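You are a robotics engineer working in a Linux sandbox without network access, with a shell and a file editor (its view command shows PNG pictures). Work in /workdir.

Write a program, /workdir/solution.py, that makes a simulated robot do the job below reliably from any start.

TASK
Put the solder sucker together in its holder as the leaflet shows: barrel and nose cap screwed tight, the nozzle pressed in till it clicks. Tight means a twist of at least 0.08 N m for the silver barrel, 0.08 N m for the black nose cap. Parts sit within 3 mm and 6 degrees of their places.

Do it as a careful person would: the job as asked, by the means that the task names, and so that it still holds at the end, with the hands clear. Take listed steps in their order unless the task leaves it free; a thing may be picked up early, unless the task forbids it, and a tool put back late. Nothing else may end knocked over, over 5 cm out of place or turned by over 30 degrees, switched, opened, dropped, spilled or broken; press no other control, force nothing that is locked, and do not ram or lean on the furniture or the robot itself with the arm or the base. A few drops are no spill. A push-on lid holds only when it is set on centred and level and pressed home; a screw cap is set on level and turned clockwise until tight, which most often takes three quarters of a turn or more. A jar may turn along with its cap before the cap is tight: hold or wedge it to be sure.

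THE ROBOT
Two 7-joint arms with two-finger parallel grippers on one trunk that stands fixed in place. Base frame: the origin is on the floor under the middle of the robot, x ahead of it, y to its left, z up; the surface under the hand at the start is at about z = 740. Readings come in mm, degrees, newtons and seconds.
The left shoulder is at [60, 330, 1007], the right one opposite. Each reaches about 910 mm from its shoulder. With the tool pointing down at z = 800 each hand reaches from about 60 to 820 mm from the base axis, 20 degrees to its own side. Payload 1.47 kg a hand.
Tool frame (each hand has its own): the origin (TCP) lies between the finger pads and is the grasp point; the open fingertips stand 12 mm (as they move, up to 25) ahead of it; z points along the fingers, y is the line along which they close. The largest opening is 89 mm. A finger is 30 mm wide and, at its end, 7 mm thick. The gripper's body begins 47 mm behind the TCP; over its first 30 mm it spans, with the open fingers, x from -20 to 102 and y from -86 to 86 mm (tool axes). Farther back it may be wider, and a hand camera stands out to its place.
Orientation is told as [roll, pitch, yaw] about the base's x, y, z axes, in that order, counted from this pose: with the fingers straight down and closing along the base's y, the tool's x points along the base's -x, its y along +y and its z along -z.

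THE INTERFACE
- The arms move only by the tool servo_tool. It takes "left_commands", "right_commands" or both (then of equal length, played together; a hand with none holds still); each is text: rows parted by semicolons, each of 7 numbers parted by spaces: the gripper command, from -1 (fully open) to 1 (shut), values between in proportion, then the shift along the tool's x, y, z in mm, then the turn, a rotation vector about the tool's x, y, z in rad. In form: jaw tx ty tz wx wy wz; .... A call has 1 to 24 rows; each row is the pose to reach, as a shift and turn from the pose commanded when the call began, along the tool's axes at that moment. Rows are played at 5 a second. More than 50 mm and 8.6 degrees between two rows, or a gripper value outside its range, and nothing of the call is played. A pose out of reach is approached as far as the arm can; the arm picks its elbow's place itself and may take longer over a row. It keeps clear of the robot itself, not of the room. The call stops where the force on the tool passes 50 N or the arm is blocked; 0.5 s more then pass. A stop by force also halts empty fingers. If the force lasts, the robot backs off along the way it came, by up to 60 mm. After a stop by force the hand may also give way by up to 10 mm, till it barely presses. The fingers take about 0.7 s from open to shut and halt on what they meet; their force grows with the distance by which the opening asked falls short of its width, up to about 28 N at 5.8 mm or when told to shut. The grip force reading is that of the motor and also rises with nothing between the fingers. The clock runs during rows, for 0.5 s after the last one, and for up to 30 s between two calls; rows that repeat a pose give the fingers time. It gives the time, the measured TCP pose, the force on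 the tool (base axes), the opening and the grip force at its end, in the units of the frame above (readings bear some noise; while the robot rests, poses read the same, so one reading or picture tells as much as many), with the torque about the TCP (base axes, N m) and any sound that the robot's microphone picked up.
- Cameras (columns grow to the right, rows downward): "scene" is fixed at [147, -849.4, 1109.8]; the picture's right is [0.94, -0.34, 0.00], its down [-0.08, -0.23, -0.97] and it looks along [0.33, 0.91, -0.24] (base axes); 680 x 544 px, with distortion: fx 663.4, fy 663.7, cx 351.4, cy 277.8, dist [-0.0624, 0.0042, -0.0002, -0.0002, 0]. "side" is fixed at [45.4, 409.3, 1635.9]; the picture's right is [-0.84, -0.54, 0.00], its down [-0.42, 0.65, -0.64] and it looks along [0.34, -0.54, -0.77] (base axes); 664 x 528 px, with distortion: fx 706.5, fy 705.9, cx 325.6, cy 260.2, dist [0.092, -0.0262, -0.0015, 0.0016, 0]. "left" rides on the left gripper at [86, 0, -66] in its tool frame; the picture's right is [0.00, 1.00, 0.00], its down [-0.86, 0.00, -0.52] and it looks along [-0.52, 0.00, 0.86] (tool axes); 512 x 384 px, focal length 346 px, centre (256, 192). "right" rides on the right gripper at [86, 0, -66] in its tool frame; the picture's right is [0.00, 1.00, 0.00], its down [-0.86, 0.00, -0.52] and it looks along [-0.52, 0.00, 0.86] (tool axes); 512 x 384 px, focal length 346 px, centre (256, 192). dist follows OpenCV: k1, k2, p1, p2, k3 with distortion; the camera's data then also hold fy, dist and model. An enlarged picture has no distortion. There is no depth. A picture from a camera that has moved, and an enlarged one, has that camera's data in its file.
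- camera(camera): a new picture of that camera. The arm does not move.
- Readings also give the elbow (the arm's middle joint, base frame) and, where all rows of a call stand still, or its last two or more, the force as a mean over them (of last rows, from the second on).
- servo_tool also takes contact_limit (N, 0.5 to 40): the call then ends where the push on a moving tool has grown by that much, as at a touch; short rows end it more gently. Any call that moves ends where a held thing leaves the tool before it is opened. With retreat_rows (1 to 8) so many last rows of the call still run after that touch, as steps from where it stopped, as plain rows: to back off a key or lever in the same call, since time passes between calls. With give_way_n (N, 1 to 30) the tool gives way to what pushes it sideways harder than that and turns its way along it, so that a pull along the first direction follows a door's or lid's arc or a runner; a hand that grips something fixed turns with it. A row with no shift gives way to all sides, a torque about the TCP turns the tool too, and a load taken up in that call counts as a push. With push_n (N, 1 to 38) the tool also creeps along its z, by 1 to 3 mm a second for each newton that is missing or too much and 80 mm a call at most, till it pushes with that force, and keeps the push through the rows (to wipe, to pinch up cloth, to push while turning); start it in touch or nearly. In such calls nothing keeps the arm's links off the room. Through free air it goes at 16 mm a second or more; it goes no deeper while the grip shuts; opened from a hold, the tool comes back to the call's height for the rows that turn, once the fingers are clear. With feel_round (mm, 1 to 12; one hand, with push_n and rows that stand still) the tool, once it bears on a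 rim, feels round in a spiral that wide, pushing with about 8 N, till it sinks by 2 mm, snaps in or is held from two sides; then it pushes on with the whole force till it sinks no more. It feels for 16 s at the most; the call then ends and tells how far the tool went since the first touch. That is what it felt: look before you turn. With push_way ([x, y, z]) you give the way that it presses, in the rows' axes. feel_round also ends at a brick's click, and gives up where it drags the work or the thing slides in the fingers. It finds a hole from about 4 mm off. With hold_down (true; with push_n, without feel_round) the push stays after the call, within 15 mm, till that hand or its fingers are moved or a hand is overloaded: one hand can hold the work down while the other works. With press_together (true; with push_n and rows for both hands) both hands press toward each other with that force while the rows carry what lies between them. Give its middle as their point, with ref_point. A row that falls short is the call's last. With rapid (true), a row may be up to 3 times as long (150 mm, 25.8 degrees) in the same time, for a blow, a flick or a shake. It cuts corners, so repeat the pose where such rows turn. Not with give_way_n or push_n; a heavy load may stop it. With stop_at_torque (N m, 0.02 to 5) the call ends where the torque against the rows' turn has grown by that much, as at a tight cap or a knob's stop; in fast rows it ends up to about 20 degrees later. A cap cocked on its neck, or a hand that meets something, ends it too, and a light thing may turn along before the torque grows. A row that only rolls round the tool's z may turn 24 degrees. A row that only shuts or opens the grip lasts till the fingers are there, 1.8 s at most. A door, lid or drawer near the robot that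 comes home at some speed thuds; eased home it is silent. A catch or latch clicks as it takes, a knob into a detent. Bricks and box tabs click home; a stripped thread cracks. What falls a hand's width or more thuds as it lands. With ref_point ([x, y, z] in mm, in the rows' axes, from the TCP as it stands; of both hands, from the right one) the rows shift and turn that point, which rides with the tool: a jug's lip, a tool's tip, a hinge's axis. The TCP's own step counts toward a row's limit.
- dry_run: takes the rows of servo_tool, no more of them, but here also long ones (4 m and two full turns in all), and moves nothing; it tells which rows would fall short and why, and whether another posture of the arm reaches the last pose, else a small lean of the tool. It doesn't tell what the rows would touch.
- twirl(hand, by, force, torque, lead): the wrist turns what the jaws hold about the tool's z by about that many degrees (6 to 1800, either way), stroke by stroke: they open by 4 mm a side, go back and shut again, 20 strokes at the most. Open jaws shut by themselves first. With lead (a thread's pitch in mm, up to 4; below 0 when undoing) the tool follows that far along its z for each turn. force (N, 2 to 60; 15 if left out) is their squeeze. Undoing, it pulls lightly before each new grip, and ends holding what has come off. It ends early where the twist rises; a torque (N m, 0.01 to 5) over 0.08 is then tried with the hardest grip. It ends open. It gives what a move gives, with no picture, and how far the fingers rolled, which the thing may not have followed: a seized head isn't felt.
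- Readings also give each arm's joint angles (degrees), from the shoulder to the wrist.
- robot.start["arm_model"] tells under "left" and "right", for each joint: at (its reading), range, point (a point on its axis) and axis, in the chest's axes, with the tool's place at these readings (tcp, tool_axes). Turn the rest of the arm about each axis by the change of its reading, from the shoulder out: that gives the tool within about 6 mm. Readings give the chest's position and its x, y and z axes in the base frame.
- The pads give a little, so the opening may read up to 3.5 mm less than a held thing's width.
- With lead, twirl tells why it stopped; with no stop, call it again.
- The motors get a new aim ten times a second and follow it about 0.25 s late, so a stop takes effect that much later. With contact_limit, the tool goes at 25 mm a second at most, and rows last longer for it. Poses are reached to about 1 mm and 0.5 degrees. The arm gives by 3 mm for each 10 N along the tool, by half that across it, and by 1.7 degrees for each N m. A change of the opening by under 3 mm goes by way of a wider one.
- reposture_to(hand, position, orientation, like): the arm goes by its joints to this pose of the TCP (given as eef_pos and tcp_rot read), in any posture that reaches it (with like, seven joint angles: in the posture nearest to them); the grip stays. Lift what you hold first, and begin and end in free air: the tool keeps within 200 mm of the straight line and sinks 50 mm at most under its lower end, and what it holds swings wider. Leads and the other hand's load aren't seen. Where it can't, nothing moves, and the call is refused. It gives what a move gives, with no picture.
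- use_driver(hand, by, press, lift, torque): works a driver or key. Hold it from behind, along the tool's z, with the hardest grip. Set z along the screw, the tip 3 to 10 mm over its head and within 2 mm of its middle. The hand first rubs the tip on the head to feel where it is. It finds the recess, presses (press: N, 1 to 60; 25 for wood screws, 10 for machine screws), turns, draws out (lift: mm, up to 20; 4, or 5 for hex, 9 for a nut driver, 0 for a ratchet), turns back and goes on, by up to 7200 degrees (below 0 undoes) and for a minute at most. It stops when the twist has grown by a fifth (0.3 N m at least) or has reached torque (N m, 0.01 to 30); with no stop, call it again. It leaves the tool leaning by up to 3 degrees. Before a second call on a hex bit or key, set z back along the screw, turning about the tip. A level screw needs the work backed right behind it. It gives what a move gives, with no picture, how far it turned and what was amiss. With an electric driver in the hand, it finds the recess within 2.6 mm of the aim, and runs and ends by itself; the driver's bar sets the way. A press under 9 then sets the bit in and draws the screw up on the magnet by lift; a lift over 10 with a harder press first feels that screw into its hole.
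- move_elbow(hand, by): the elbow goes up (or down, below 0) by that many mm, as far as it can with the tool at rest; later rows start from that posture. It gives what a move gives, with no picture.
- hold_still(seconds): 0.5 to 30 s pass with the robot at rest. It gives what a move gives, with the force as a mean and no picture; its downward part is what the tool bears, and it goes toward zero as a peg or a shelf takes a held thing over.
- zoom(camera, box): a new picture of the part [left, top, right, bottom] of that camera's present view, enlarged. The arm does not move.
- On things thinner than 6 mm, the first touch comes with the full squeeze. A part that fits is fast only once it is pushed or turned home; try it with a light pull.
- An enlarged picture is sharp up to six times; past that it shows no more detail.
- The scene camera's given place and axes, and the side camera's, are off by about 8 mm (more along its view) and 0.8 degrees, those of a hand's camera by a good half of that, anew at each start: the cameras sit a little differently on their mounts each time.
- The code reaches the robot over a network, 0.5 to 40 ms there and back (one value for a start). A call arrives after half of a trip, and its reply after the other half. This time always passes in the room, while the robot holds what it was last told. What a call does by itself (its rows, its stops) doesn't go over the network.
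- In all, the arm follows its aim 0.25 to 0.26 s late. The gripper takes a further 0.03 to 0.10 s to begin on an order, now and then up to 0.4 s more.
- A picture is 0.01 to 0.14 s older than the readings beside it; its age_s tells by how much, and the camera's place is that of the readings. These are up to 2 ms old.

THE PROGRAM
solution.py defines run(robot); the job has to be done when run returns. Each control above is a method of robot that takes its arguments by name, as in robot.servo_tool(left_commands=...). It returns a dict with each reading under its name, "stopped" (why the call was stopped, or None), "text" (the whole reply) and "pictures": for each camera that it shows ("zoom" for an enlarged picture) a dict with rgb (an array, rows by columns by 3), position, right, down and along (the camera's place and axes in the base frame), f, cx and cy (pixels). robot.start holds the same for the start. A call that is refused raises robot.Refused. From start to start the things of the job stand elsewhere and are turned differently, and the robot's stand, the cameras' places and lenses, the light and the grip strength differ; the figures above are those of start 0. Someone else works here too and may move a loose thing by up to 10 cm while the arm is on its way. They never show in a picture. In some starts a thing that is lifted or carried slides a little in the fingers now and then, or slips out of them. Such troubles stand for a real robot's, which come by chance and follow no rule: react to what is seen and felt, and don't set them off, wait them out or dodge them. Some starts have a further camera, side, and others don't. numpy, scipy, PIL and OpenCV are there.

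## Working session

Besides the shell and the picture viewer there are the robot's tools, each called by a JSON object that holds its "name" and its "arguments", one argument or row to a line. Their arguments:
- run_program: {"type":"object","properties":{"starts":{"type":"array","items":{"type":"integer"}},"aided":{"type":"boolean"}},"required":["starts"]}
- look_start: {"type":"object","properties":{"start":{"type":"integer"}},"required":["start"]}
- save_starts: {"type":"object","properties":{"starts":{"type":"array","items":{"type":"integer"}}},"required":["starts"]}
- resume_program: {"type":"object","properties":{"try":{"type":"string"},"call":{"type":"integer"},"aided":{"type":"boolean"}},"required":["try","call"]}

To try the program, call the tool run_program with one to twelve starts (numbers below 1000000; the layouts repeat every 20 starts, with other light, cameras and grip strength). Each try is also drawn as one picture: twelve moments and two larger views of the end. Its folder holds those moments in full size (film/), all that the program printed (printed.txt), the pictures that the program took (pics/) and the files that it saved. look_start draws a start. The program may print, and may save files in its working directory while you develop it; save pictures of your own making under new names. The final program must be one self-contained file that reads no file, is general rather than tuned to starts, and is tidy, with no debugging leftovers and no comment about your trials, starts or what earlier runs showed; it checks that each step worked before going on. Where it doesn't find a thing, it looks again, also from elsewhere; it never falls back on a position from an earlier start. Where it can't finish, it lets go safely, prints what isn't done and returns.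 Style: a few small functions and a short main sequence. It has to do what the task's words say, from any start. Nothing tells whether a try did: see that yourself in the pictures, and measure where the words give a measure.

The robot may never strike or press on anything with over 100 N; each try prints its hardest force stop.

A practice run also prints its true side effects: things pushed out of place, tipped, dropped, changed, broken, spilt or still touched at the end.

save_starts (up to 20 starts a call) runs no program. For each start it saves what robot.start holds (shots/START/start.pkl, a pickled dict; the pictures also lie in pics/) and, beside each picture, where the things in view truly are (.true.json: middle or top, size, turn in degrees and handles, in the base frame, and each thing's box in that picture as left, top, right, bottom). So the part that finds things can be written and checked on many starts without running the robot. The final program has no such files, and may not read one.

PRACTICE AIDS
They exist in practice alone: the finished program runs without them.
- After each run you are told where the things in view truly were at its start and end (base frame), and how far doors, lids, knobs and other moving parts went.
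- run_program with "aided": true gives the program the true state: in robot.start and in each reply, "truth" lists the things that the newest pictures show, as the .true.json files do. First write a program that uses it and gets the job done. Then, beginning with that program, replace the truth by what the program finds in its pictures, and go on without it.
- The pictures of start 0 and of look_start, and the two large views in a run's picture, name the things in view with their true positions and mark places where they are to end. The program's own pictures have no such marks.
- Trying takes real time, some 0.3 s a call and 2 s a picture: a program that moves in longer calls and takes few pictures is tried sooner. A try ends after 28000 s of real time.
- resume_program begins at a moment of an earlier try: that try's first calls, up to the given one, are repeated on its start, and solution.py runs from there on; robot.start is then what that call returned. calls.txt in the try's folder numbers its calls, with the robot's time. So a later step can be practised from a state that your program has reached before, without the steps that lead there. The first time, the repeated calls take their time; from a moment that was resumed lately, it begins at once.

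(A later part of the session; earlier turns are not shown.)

{"name": "run_program", "arguments": {
  "starts": [13,12,15,0,10,19],
  "aided": true
}}

```text
start 13: the program ran to its end; ended at 1498 s after 810 calls; force stops 0; side effects: none; picture: runs/036_start13/film.png
truly, at the start (base frame, mm): blue sucker handle middle [502.0, 59.0, 789.0], turned -94.0 degrees; brass piston middle [509.0, 150.0, 783.0], turned -94.0 degrees; steel spring middle [541.0, -117.0, 760.0], turned -150.0 degrees; yellow filter middle [483.0, 106.0, 771.0], turned -116.0 degrees; silver barrel middle [593.0, 164.0, 777.0], turned 132.0 degrees; black nose cap middle [393.0, 112.0, 774.0], turned -94.0 degrees; white nozzle middle [390.0, 65.0, 774.0], turned -94.0 degrees; sucker parts block middle [451.0, 109.0, 753.0], turned -94.0 degrees; leaflet middle [719.0, -86.0, 873.0], turned -90.0 degrees; silver heat sink middle [495.0, -340.0, 750.0], turned -95.0 degrees; yellow taped transformer middle [375.0, -340.0, 754.0], turned -84.0 degrees; brown flat box left side middle [451.0, -426.0, 741.0], turned to 0.0 degrees (shut 90.0, open 0.0); brown flat box left front ear middle [357.0, -426.0, 741.0], turned to -0.0 degrees (shut 90.0, open 0.0); brown flat box left back ear middle [542.0, -426.0, 741.0], turned to 0.0 degrees (shut 90.0, open 0.0)
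truly, at the end (base frame, mm): blue sucker handle middle [483.0, -50.0, 792.0], turned -92.0 degrees; brass piston middle [484.0, -49.0, 814.0], turned -96.0 degrees; steel spring middle [485.0, -50.0, 872.0], turned -150.0 degrees; yellow filter middle [485.0, -50.0, 897.0], turned -116.0 degrees; silver barrel middle [485.0, -50.0, 866.0], turned 130.0 degrees; black nose cap middle [485.0, -50.0, 903.0], turned -35.0 degrees; white nozzle middle [452.0, -4.0, 746.0], turned 176.0 degrees; yellow taped transformer middle [375.0, -340.0, 754.0], turned -84.0 degrees; silver heat sink middle [495.0, -340.0, 750.0], turned -95.0 degrees; brown flat box left side middle [451.0, -426.0, 741.0], turned to 0.0 degrees (shut 90.0, open 0.0); brown flat box left front ear middle [357.0, -426.0, 741.0], turned to -0.0 degrees (shut 90.0, open 0.0); brown flat box left back ear middle [542.0, -426.0, 741.0], turned to 0.0 degrees (shut 90.0, open 0.0); brown flat box middle [451.0, -540.0, 741.0], turned -90.0 degrees; brown flat box front wall middle [360.0, -540.0, 741.0], turned to -0.0 degrees (shut 90.0, open 0.0); brown flat box wall top middle [334.0, -540.0, 741.0], turned to -0.0 degrees (shut 90.0, open 0.0); brown flat box back wall middle [543.0, -540.0, 741.0], turned to -0.0 degrees (shut 90.0, open 0.0)
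truly, parts that move: brown flat box left side turns from 90 (shut) to 0 (open) degrees: 0 at the start, 0 to 0 on the way, 0 at the end; brown flat box left front ear turns from 90 (shut) to 0 (open) degrees: -0 at the start, -0 to -0 on the way, -0 at the end; brown flat box left back ear turns from 90 (shut) to 0 (open) degrees: 0 at the start, 0 to 0 on the way, 0 at the end; brown flat box front wall turns from 90 (shut) to 0 (open) degrees: -0 at the start, -0 to -0 on the way, -0 at the end; brown flat box wall top turns from 90 (shut) to 0 (open) degrees: -0 at the start, -0 to -0 on the way, -0 at the end; brown flat box back wall turns from 90 (shut) to 0 (open) degrees: -0 at the start, -0 to -0 on the way, -0 at the end; brown flat box left lid wing turns from 90 (shut) to 0 (open) degrees: 0 at the start, 0 to 0 on the way, 0 at the end; brown flat box lid turns from 90 (shut) to 0 (open) degrees: -0 at the start, -0 to -0 on the way, -0 at the end
A try at the nozzle failed: sabotage
Not put in: nozzle; the nozzle could not be put in

start 12: the program ran to its end; ended at 1703 s after 908 calls; force stops 0; side effects: none; picture: runs/036_start12/film.png
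truly, at the start (base frame, mm): blue sucker handle middle [603.0, -14.0, 789.0], turned -115.0 degrees; brass piston middle [643.0, 67.0, 783.0], turned -115.0 degrees; steel spring middle [673.0, 56.0, 760.0], turned -43.0 degrees; yellow filter middle [541.0, 119.0, 771.0], turned -115.0 degrees; silver barrel middle [430.0, -36.0, 777.0], turned 35.0 degrees; black nose cap middle [586.0, 78.0, 774.0], turned 3.0 degrees; white nozzle middle [500.0, 32.0, 774.0], turned -115.0 degrees; sucker parts block middle [573.0, 51.0, 753.0], turned -115.0 degrees; yellow taped transformer middle [425.0, -440.0, 754.0], turned -84.0 degrees; silver heat sink middle [545.0, -440.0, 750.0], turned -95.0 degrees
truly, at the end (base frame, mm): blue sucker handle middle [533.0, -150.0, 792.0], turned -90.0 degrees; brass piston middle [535.0, -150.0, 814.0], turned -115.0 degrees; steel spring middle [535.0, -151.0, 872.0], turned -53.0 degrees; yellow filter middle [535.0, -151.0, 897.0], turned -117.0 degrees; silver barrel middle [535.0, -150.0, 866.0], turned 35.0 degrees; black nose cap middle [535.0, -150.0, 903.0], turned -8.0 degrees; white nozzle middle [535.0, -149.0, 919.0], turned -73.0 degrees; yellow taped transformer middle [425.0, -440.0, 754.0], turned -84.0 degrees; silver heat sink middle [545.0, -440.0, 750.0], turned -95.0 degrees; brown flat box left front ear middle [407.0, -526.0, 741.0], turned to -0.0 degrees (shut 90.0, open 0.0); brown flat box left side middle [502.0, -526.0, 741.0], turned to 0.0 degrees (shut 90.0, open 0.0); brown flat box left back ear middle [593.0, -526.0, 741.0], turned to 0.0 degrees (shut 90.0, open 0.0)
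truly, parts that move: brown flat box left front ear turns from 90 (shut) to 0 (open) degrees: -0 at the start, -0 to -0 on the way, -0 at the end; brown flat box left side turns from 90 (shut) to 0 (open) degrees: 0 at the start, 0 to 0 on the way, 0 at the end; brown flat box left back ear turns from 90 (shut) to 0 (open) degrees: 0 at the start, 0 to 0 on the way, 0 at the end; brown flat box left lid wing turns from 90 (shut) to 0 (open) degrees: 0 at the start, 0 to 0 on the way, 0 at the end; brown flat box front wall turns from 90 (shut) to 0 (open) degrees: -0 at the start, -0 to -0 on the way, -0 at the end; brown flat box wall top turns from 90 (shut) to 0 (open) degrees: -0 at the start, -0 to -0 on the way, -0 at the end; brown flat box inner wall turns from 90 (shut) to 0 (open) degrees: 0 at the start, 0 to 0 on the way, 0 at the end; brown flat box back wall turns from 90 (shut) to 0 (open) degrees: -0 at the start, -0 to -0 on the way, -0 at the end
A try at the cap failed: sabotage
A try at the nozzle failed: sabotage
A try at the nozzle failed: the fingers closed to 6.3 mm on the nozzle
A try at the nozzle failed: the fingers closed to 5.9 mm on the nozzle

start 15: the program ran to its end; ended at 1921 s after 1063 calls; force stops 0; side effects: none; picture: runs/036_start15/film.png
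truly, at the start (base frame, mm): blue sucker handle middle [560.0, 94.0, 789.0], turned -119.0 degrees; brass piston middle [605.0, 172.0, 783.0], turned -119.0 degrees; steel spring middle [429.0, -31.0, 760.0], turned -87.0 degrees; yellow filter middle [531.0, 204.0, 771.0], turned -83.0 degrees; silver barrel middle [404.0, 43.0, 777.0], turned -89.0 degrees; black nose cap middle [493.0, 175.0, 774.0], turned -74.0 degrees; white nozzle middle [461.0, 147.0, 774.0], turned -119.0 degrees; sucker parts block middle [535.0, 161.0, 753.0], turned -119.0 degrees; silver heat sink middle [495.0, -340.0, 750.0], turned -95.0 degrees; yellow taped transformer middle [375.0, -340.0, 754.0], turned -84.0 degrees; brown flat box left side middle [451.0, -426.0, 741.0], turned to 0.0 degrees (shut 90.0, open 0.0); leaflet middle [802.0, 53.0, 873.0], turned -86.0 degrees; brown flat box left front ear middle [357.0, -426.0, 741.0], turned to -0.0 degrees (shut 90.0, open 0.0); brown flat box left back ear middle [542.0, -426.0, 741.0], turned to 0.0 degrees (shut 90.0, open 0.0)
truly, at the end (base frame, mm): blue sucker handle middle [484.0, -50.0, 792.0], turned -91.0 degrees; brass piston middle [485.0, -50.0, 814.0], turned -12.0 degrees; steel spring middle [486.0, -49.0, 872.0], turned -68.0 degrees; yellow filter middle [485.0, -51.0, 897.0], turned 143.0 degrees; silver barrel middle [485.0, -50.0, 866.0], turned -90.0 degrees; black nose cap middle [485.0, -50.0, 903.0], turned -46.0 degrees; white nozzle middle [489.0, 73.0, 746.0], turned -141.0 degrees; yellow taped transformer middle [375.0, -340.0, 754.0], turned -84.0 degrees; silver heat sink middle [495.0, -340.0, 750.0], turned -95.0 degrees; brown flat box left side middle [451.0, -426.0, 741.0], turned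 to 0.0 degrees (shut 90.0, open 0.0); brown flat box left front ear middle [357.0, -426.0, 741.0], turned to -0.0 degrees (shut 90.0, open 0.0); brown flat box left back ear middle [542.0, -426.0, 741.0], turned to 0.0 degrees (shut 90.0, open 0.0); brown flat box middle [451.0, -540.0, 741.0], turned -90.0 degrees; brown flat box front wall middle [360.0, -540.0, 741.0], turned to -0.0 degrees (shut 90.0, open 0.0); brown flat box wall top middle [334.0, -540.0, 741.0], turned to -0.0 degrees (shut 90.0, open 0.0); brown flat box back wall middle [543.0, -540.0, 741.0], turned to -0.0 degrees (shut 90.0, open 0.0)
truly, parts that move: brown flat box left side turns from 90 (shut) to 0 (open) degrees: 0 at the start, 0 to 0 on the way, 0 at the end; brown flat box left front ear turns from 90 (shut) to 0 (open) degrees: -0 at the start, -0 to -0 on the way, -0 at the end; brown flat box left back ear turns from 90 (shut) to 0 (open) degrees: 0 at the start, 0 to 0 on the way, 0 at the end; brown flat box front wall turns from 90 (shut) to 0 (open) degrees: -0 at the start, -0 to -0 on the way, -0 at the end; brown flat box wall top turns from 90 (shut) to 0 (open) degrees: -0 at the start, -0 to -0 on the way, -0 at the end; brown flat box left lid wing turns from 90 (shut) to 0 (open) degrees: 0 at the start, 0 to 0 on the way, 0 at the end; brown flat box back wall turns from 90 (shut) to 0 (open) degrees: -0 at the start, -0 to -0 on the way, -0 at the end
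A try at the piston failed: the left hand did not get to [485. -50. 949.]: stopped in row 15 (left hand): the held thing left the tool; the commanded pose is now the measured one
A try at the filter failed: sabotage
A try at the cap failed: sabotage
A try at the nozzle failed: sabotage
Not put in: nozzle; the nozzle could not be put in

start 0: the program ran to its end; ended at 1209 s after 678 calls; force stops 0; side effects: none; picture: runs/036_start0/film.png
truly, at the start (base frame, mm): blue sucker handle middle [377.0, 0.0, 789.0], turned -115.0 degrees; brass piston middle [416.0, 81.0, 783.0], turned -115.0 degrees; steel spring middle [564.0, 129.0, 760.0], turned -52.0 degrees; yellow filter middle [329.0, 5.0, 771.0], turned 112.0 degrees; silver barrel middle [546.0, 8.0, 777.0], turned -5.0 degrees; black nose cap middle [307.0, 70.0, 774.0], turned -177.0 degrees; white nozzle middle [274.0, 46.0, 774.0], turned -115.0 degrees; sucker parts block middle [347.0, 65.0, 753.0], turned -115.0 degrees; silver heat sink middle [445.0, -390.0, 750.0], turned -95.0 degrees; yellow taped transformer middle [325.0, -390.0, 754.0], turned -84.0 degrees; leaflet middle [759.0, -107.0, 873.0], turned -85.0 degrees; brown flat box left side middle [401.0, -476.0, 741.0], turned to 0.0 degrees (shut 90.0, open 0.0); brown flat box left back ear middle [493.0, -476.0, 741.0], turned to 0.0 degrees (shut 90.0, open 0.0); brown flat box left front ear middle [307.0, -476.0, 741.0], turned to -0.0 degrees (shut 90.0, open 0.0); brown flat box left lid wing middle [583.0, -486.0, 741.0], turned to 0.0 degrees (shut 90.0, open 0.0)
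truly, at the end (base frame, mm): blue sucker handle middle [434.0, -100.0, 792.0], turned -91.0 degrees; brass piston middle [434.0, -99.0, 814.0], turned -119.0 degrees; steel spring middle [434.0, -100.0, 872.0], turned 67.0 degrees; yellow filter middle [435.0, -99.0, 897.0], turned 116.0 degrees; silver barrel middle [435.0, -100.0, 866.0], turned -6.0 degrees; black nose cap middle [435.0, -100.0, 903.0], turned 167.0 degrees; white nozzle middle [435.0, -100.0, 919.0], turned -128.0 degrees; silver heat sink middle [445.0, -390.0, 750.0], turned -95.0 degrees; yellow taped transformer middle [325.0, -390.0, 754.0], turned -84.0 degrees; brown flat box left side middle [401.0, -476.0, 741.0], turned to 0.0 degrees (shut 90.0, open 0.0); brown flat box left back ear middle [493.0, -476.0, 741.0], turned to 0.0 degrees (shut 90.0, open 0.0); brown flat box left front ear middle [307.0, -476.0, 741.0], turned to -0.0 degrees (shut 90.0, open 0.0); brown flat box left lid wing middle [583.0, -486.0, 741.0], turned to 0.0 degrees (shut 90.0, open 0.0); brown flat box middle [402.0, -590.0, 741.0], turned -90.0 degrees; brown flat box back wall middle [493.0, -590.0, 741.0], turned to -0.0 degrees (shut 90.0, open 0.0); brown flat box front wall middle [310.0, -590.0, 741.0], turned to -0.0 degrees (shut 90.0, open 0.0)
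truly, parts that move: brown flat box left side turns from 90 (shut) to 0 (open) degrees: 0 at the start, 0 to 0 on the way, 0 at the end; brown flat box left back ear turns from 90 (shut) to 0 (open) degrees: 0 at the start, 0 to 0 on the way, 0 at the end; brown flat box left front ear turns from 90 (shut) to 0 (open) degrees: -0 at the start, -0 to -0 on the way, -0 at the end; brown flat box left lid wing turns from 90 (shut) to 0 (open) degrees: 0 at the start, 0 to 0 on the way, 0 at the end; brown flat box back wall turns from 90 (shut) to 0 (open) degrees: -0 at the start, -0 to -0 on the way, -0 at the end; brown flat box front wall turns from 90 (shut) to 0 (open) degrees: -0 at the start, -0 to -0 on the way, -0 at the end
A try at the spring failed: sabotage
A try at the nozzle failed: sabotage

start 10: the program ran to its end; ended at 1110 s after 619 calls; force stops 0; side effects: none; picture: runs/036_start10/film.png
truly, at the start (base frame, mm): blue sucker handle middle [512.0, 18.0, 789.0], turned -108.0 degrees; brass piston middle [541.0, 103.0, 783.0], turned -108.0 degrees; steel spring middle [346.0, 87.0, 760.0], turned 62.0 degrees; yellow filter middle [458.0, 83.0, 771.0], turned 141.0 degrees; silver barrel middle [268.0, 64.0, 777.0], turned -149.0 degrees; black nose cap middle [419.0, 96.0, 774.0], turned -108.0 degrees; white nozzle middle [405.0, 50.0, 774.0], turned -108.0 degrees; leaflet middle [710.0, -149.0, 873.0], turned -89.0 degrees; silver heat sink middle [445.0, -390.0, 750.0], turned -95.0 degrees; sucker parts block middle [475.0, 78.0, 753.0], turned -108.0 degrees; yellow taped transformer middle [325.0, -390.0, 754.0], turned -84.0 degrees; brown flat box left side middle [401.0, -476.0, 741.0], turned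 to 0.0 degrees (shut 90.0, open 0.0); brown flat box left back ear middle [493.0, -476.0, 741.0], turned to 0.0 degrees (shut 90.0, open 0.0); brown flat box left front ear middle [307.0, -476.0, 741.0], turned to -0.0 degrees (shut 90.0, open 0.0)
truly, at the end (base frame, mm): blue sucker handle middle [434.0, -100.0, 792.0], turned -91.0 degrees; brass piston middle [436.0, -100.0, 814.0], turned -107.0 degrees; steel spring middle [435.0, -101.0, 872.0], turned 65.0 degrees; yellow filter middle [436.0, -101.0, 897.0], turned -176.0 degrees; silver barrel middle [435.0, -100.0, 866.0], turned -149.0 degrees; black nose cap middle [435.0, -100.0, 903.0], turned -141.0 degrees; white nozzle middle [435.0, -100.0, 919.0], turned -108.0 degrees; silver heat sink middle [445.0, -390.0, 750.0], turned -95.0 degrees; yellow taped transformer middle [325.0, -390.0, 754.0], turned -84.0 degrees; brown flat box left side middle [401.0, -476.0, 741.0], turned to 0.0 degrees (shut 90.0, open 0.0); brown flat box left back ear middle [493.0, -476.0, 741.0], turned to 0.0 degrees (shut 90.0, open 0.0); brown flat box left front ear middle [307.0, -476.0, 741.0], turned to -0.0 degrees (shut 90.0, open 0.0); brown flat box left lid wing middle [583.0, -486.0, 741.0], turned to 0.0 degrees (shut 90.0, open 0.0); brown flat box middle [402.0, -590.0, 741.0], turned -90.0 degrees; brown flat box back wall middle [493.0, -590.0, 741.0], turned to -0.0 degrees (shut 90.0, open 0.0); leaflet middle [710.0, -149.0, 873.0], turned -89.0 degrees
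truly, parts that move: brown flat box left side turns from 90 (shut) to 0 (open) degrees: 0 at the start, 0 to 0 on the way, 0 at the end; brown flat box left back ear turns from 90 (shut) to 0 (open) degrees: 0 at the start, 0 to 0 on the way, 0 at the end; brown flat box left front ear turns from 90 (shut) to 0 (open) degrees: -0 at the start, -0 to -0 on the way, -0 at the end; brown flat box left lid wing turns from 90 (shut) to 0 (open) degrees: 0 at the start, 0 to 0 on the way, 0 at the end; brown flat box back wall turns from 90 (shut) to 0 (open) degrees: -0 at the start, -0 to -0 on the way, -0 at the end; brown flat box front wall turns from 90 (shut) to 0 (open) degrees: -0 at the start, -0 to -0 on the way, -0 at the end
A try at the handle failed: sabotage
A try at the filter failed: sabotage

start 19: the program ran to its end; ended at 827 s after 465 calls; force stops 0; side effects: none; picture: runs/036_start19/film.png
truly, at the start (base frame, mm): blue sucker handle middle [369.0, -7.0, 789.0], turned -88.0 degrees; brass piston middle [368.0, 84.0, 783.0], turned -88.0 degrees; steel spring middle [265.0, 179.0, 760.0], turned 24.0 degrees; yellow filter middle [330.0, 101.0, 771.0], turned 107.0 degrees; silver barrel middle [489.0, -2.0, 777.0], turned -167.0 degrees; black nose cap middle [255.0, 36.0, 774.0], turned -88.0 degrees; white nozzle middle [257.0, -12.0, 774.0], turned -88.0 degrees; silver heat sink middle [445.0, -340.0, 750.0], turned -95.0 degrees; sucker parts block middle [313.0, 38.0, 753.0], turned -88.0 degrees; yellow taped transformer middle [325.0, -340.0, 754.0], turned -84.0 degrees; brown flat box left side middle [401.0, -426.0, 741.0], turned to 0.0 degrees (shut 90.0, open 0.0); brown flat box left back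 ear middle [493.0, -426.0, 741.0], turned to 0.0 degrees (shut 90.0, open 0.0); leaflet middle [715.0, 91.0, 873.0], turned -76.0 degrees; brown flat box left front ear middle [307.0, -426.0, 741.0], turned to -0.0 degrees (shut 90.0, open 0.0); brown flat box left lid wing middle [583.0, -436.0, 741.0], turned to 0.0 degrees (shut 90.0, open 0.0)
truly, at the end (base frame, mm): blue sucker handle middle [433.0, -50.0, 792.0], turned -90.0 degrees; brass piston middle [394.0, -78.0, 746.0], turned 7.0 degrees; steel spring middle [265.0, 179.0, 760.0], turned 24.0 degrees; yellow filter middle [330.0, 101.0, 771.0], turned 107.0 degrees; silver barrel middle [489.0, -2.0, 777.0], turned -167.0 degrees; black nose cap middle [255.0, 36.0, 774.0], turned -88.0 degrees; white nozzle middle [257.0, -12.0, 774.0], turned -88.0 degrees; silver heat sink middle [445.0, -340.0, 750.0], turned -95.0 degrees; yellow taped transformer middle [325.0, -340.0, 754.0], turned -84.0 degrees; brown flat box left side middle [401.0, -426.0, 741.0], turned to 0.0 degrees (shut 90.0, open 0.0); brown flat box left back ear middle [493.0, -426.0, 741.0], turned to 0.0 degrees (shut 90.0, open 0.0); brown flat box left front ear middle [307.0, -426.0, 741.0], turned to -0.0 degrees (shut 90.0, open 0.0); brown flat box left lid wing middle [583.0, -436.0, 741.0], turned to 0.0 degrees (shut 90.0, open 0.0); brown flat box middle [402.0, -540.0, 741.0], turned -90.0 degrees; brown flat box back wall middle [493.0, -540.0, 741.0], turned to -0.0 degrees (shut 90.0, open 0.0); brown flat box front wall middle [310.0, -540.0, 741.0], turned to -0.0 degrees (shut 90.0, open 0.0)
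truly, parts that move: brown flat box left side turns from 90 (shut) to 0 (open) degrees: 0 at the start, 0 to 0 on the way, 0 at the end; brown flat box left back ear turns from 90 (shut) to 0 (open) degrees: 0 at the start, 0 to 0 on the way, 0 at the end; brown flat box left front ear turns from 90 (shut) to 0 (open) degrees: -0 at the start, -0 to -0 on the way, -0 at the end; brown flat box left lid wing turns from 90 (shut) to 0 (open) degrees: 0 at the start, 0 to 0 on the way, 0 at the end; brown flat box back wall turns from 90 (shut) to 0 (open) degrees: -0 at the start, -0 to -0 on the way, -0 at the end; brown flat box front wall turns from 90 (shut) to 0 (open) degrees: -0 at the start, -0 to -0 on the way, -0 at the end
A try at the piston failed: sabotage
Not put in: piston, barrel, spring, filter, cap, nozzle; the piston could not be put in
```

```bash
cd /workdir; for s in 13 15 19; do echo "== $s"; awk '/SABOTAGE (nozzle|piston)/{f=1} f' runs/036_start$s/o.txt | grep -E "^#|>>|loose|fit (nozzle|piston) 0\.[2-5]" | cut -c1-215 | head -9; done; echo; grep -E "fit nozzle 0\.[2-5]|>> A try at the nozzle" runs/036_start12/o.txt | cut -c1-160
```

```text
== 13
#462 t862.9 servo_tool right n4 {} -> [450.2, -9.8, 970.6] [0.4, -0.4, 0.1] F[0.1, 0.4, 0.3] T[0.03, 0.01, -0.02] gap 17.5 0.1 heard: thud
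>> A try at the nozzle failed: sabotage
  loose {'nozzle': [452, -6, 740]}
  fit nozzle 0.22 foot [450.97 -17.67 745.78] axis [ 2.96 57.19] yaw 90.7 | moved [-0.22 -2.13 -0.55] top [-1.13  1.4  -0.79] pics [66, 67, 68]
#527 t975.4 servo_tool right n7 {'contact_limit': 4} -> [450.8, -20.4, 863.8] [-0.1, 2.0, 86.7] F[0.2, 0.5, 1.8] T[-0.02, -0.03, 0.0] gap 23.4 0.1 stopped in row 4 (right hand): the force on the tool changed by as m
>> A try at the nozzle failed: the right hand did not get to [451. -21. 795.]: stopped in row 4 (right hand): the force on the tool changed by as much as was asked; the commanded pose now lies on the row's line, as 
  loose {'nozzle': [452, -6, 740]}
  fit nozzle 0.25 foot [451.11 -17.5  745.96] axis [ 3.5  57.18] yaw -89.6 | moved [-0.04 -1.97 -0.39] top [ 0.52  1.83 -0.65] pics [73, 74, 75]
#593 t1096.3 servo_tool right n7 {'contact_limit': 4} -> [451.4, -23.9, 865.0] [-0.2, -1.2, 86.7] F[-0.5, 0.1, 0.5] T[-0.03, -0.02, -0.03] gap 24.1 0.0 stopped in row 4 (right hand): the force on the tool changed by
== 15
#709 t1309.8 servo_tool right n4 {} -> [472.7, 60.4, 971.7] [-0.3, 0.0, -0.1] F[0.2, -0.1, 0.4] T[0.03, 0.04, 0.02] gap 17.5 0.0 heard: thud
>> A try at the nozzle failed: sabotage
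  loose {'nozzle': [486, 75, 740]}
  fit nozzle 0.25 foot [480.33  83.38 745.51] axis [ 36.68 -43.94] yaw 133.5 | moved [-0.49 -1.01  0.56] top [0.73 2.54 0.3 ] pics [78, 79, 80]
#776 t1427.7 servo_tool right n3 {'contact_limit': 4} -> [475.3, 89.4, 791.6] [-0.2, -2.4, -50.4] F[-0.9, -1.6, 0.9] T[0.02, -0.02, 0.01] gap 23.9 0.0 stopped in row 1 (right hand): the force on the tool changed by 
>> A try at the nozzle failed: the right hand did not get to [476.  88. 768.]: stopped in row 1 (right hand): the force on the tool changed by as much as was asked; the commanded pose now lies on the row's line, as 
  loose {'nozzle': [486, 75, 740]}
  fit nozzle 0.23 foot [480.22  83.4  745.76] axis [ 36.48 -44.14] yaw 133.4 | moved [-0.24 -0.94  0.46] top [0.76 2.75 0.2 ] pics [85, 86, 87]
#843 t1544.3 servo_tool right n3 {'contact_limit': 4} -> [475.9, 88.3, 783.5] [0.0, -2.2, -50.4] F[-0.4, -1.1, 0.4] T[0.0, 0.02, 0.01] gap 23.3 0.1 stopped in row 1 (right hand): the force on the tool changed by as 
== 19
>> A try at the piston failed: sabotage
  loose {'piston': [395, -116, 748], 'barrel': [490, -2, 740], 'spring': [266, 178, 740], 'filter': [330, 102, 766], 'cap': [256, 36, 766], 'nozzle': [436, -87, 760]}
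  fit piston 0.44 foot [ 399.06 -115.49  742.27] axis [-7.47 56.56] yaw -85.0 | moved [-5.33  3.96  0.31] top [ 1.74 -2.75 -0.32] pics [16, 17, 18]
#220 t373.4 servo_tool right n5 {'contact_limit': 4} -> [392.7, -69.4, 797.1] [0.1, -5.4, 97.5] F[-0.1, -1.3, 1.2] T[-0.03, -0.05, -0.08] gap 27.5 0.0 stopped in row 3 (right hand): the force on the tool changed by 
>> A try at the piston failed: the right hand did not get to [393. -69. 791.]: stopped in row 3 (right hand): the force on the tool changed by as much as was asked; the commanded pose now lies on the row's line, as 
  loose {'piston': [394, -117, 748], 'barrel': [490, -2, 740], 'spring': [266, 178, 740], 'filter': [330, 102, 766], 'cap': [256, 36, 766], 'nozzle': [436, -87, 760]}
  fit piston 0.43 foot [ 399.1  -115.59  742.51] axis [-7.57 56.59] yaw -85.0 | moved [-5.09  5.56  1.64] top [ 1.25 -1.28  1.07] pics [21, 22, 23]
#280 t482.9 servo_tool right n5 {'contact_limit': 4} -> [393.3, -69.4, 797.1] [0.1, -4.9, 97.5] F[-0.8, -0.3, 1.5] T[0.03, -0.02, -0.02] gap 27.0 0.1 stopped in row 4 (right hand): the force on the tool changed by a
>> A try at the piston failed: the right hand did not get to [393. -69. 790.]: stopped in row 4 (right hand): the force on the tool changed by as much as was asked; the commanded pose now lies on the row's line, as 

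  fit nozzle 0.43 foot [500.41  31.76 760.47] axis [0.21 0.04] yaw -0.0 | moved [0.41 0.26 0.47] top [0.51 0.28 0.47] pics [64, 65]
>> A try at the nozzle failed: sabotage
  fit nozzle 0.30 foot [512.88 -25.47 744.79] axis [-25.84  51.13] yaw -65.9 | moved [-1.21  2.03  0.34] top [-0.92 -0.6   0.22] pics [70, 71, 72]
>> A try at the nozzle failed: the fingers closed to 6.3 mm on the nozzle
  fit nozzle 0.25 foot [511.38 -25.25 745.43] axis [-26.2   50.95] yaw -65.7 | moved [-0.57  2.11  0.54] top [-0.35 -0.71  0.4 ] pics [77, 78, 79]
>> A try at the nozzle failed: the fingers closed to 5.9 mm on the nozzle
  fit nozzle 0.31 foot [510.5  -24.54 744.78] axis [-25.9   51.11] yaw -65.8 | moved [-1.22  2.4  -0.41] top [-1.02 -0.26 -0.53] pics [82, 83, 84]
  fit nozzle 0.31 foot [ 533.93 -150.12  920.33] axis [3.32 0.78] yaw 0.1 | moved [-0.5  -0.18 -6.76] top [ 1.21  0.14 -6.81] pics [85, 86, 87]
  fit nozzle 0.35 foot [ 534.66 -149.6   905.39] axis [0.11 1.73] yaw -0.3 | moved [ 0.37 -0.43  0.55] top [0.46 0.39 0.54] pics [91, 92]
```

```bash
cd /workdir; ls; ls dev; ls runs | tail -20; wc -l dev/sol.py
```

```text
dev
pics
runs
shots
solution.py
start0
__pycache__
ba1.py
ba2.py
chk.py
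core.py
f.py
hold.py
hooks.py
ik.py
ik2.py
ik3.py
ik4.py
ik5.py
ik6.py
lib.py
m.py
mont.py
plan.txt
prof.py
prof2.py
scene_a.jpg
scene_b.jpg
sol.py
sol_v1.py
sol_v2.py
sol_v3.py
sol_v4.py
sol_v5.py
sol_v6.py
sol_v6a.py
sol_v7.py
t1.py
t10.py
t11.py
t12.py
t13.py
t14.py
t15.py
t16.py
t17.py
t18.py
t19.py
t2.py
t20.py
t3.py
t4.py
t5.py
t6.py
t7.py
t8.py
t9.py
truth.py
tune.py
v.jpg
v.png
v2.jpg
v2.png
vis.py
wrap.py
x_drop.py
x_slip.py
033_start11
033_start18
033_start4
033_start9
034_start1
034_start11
034_start13
034_start18
034_start4
034_start6
035_start11
035_start13
035_start2
035_start4
036_start0
036_start10
036_start12
036_start13
036_start15
036_start19
1013 dev/sol.py
```

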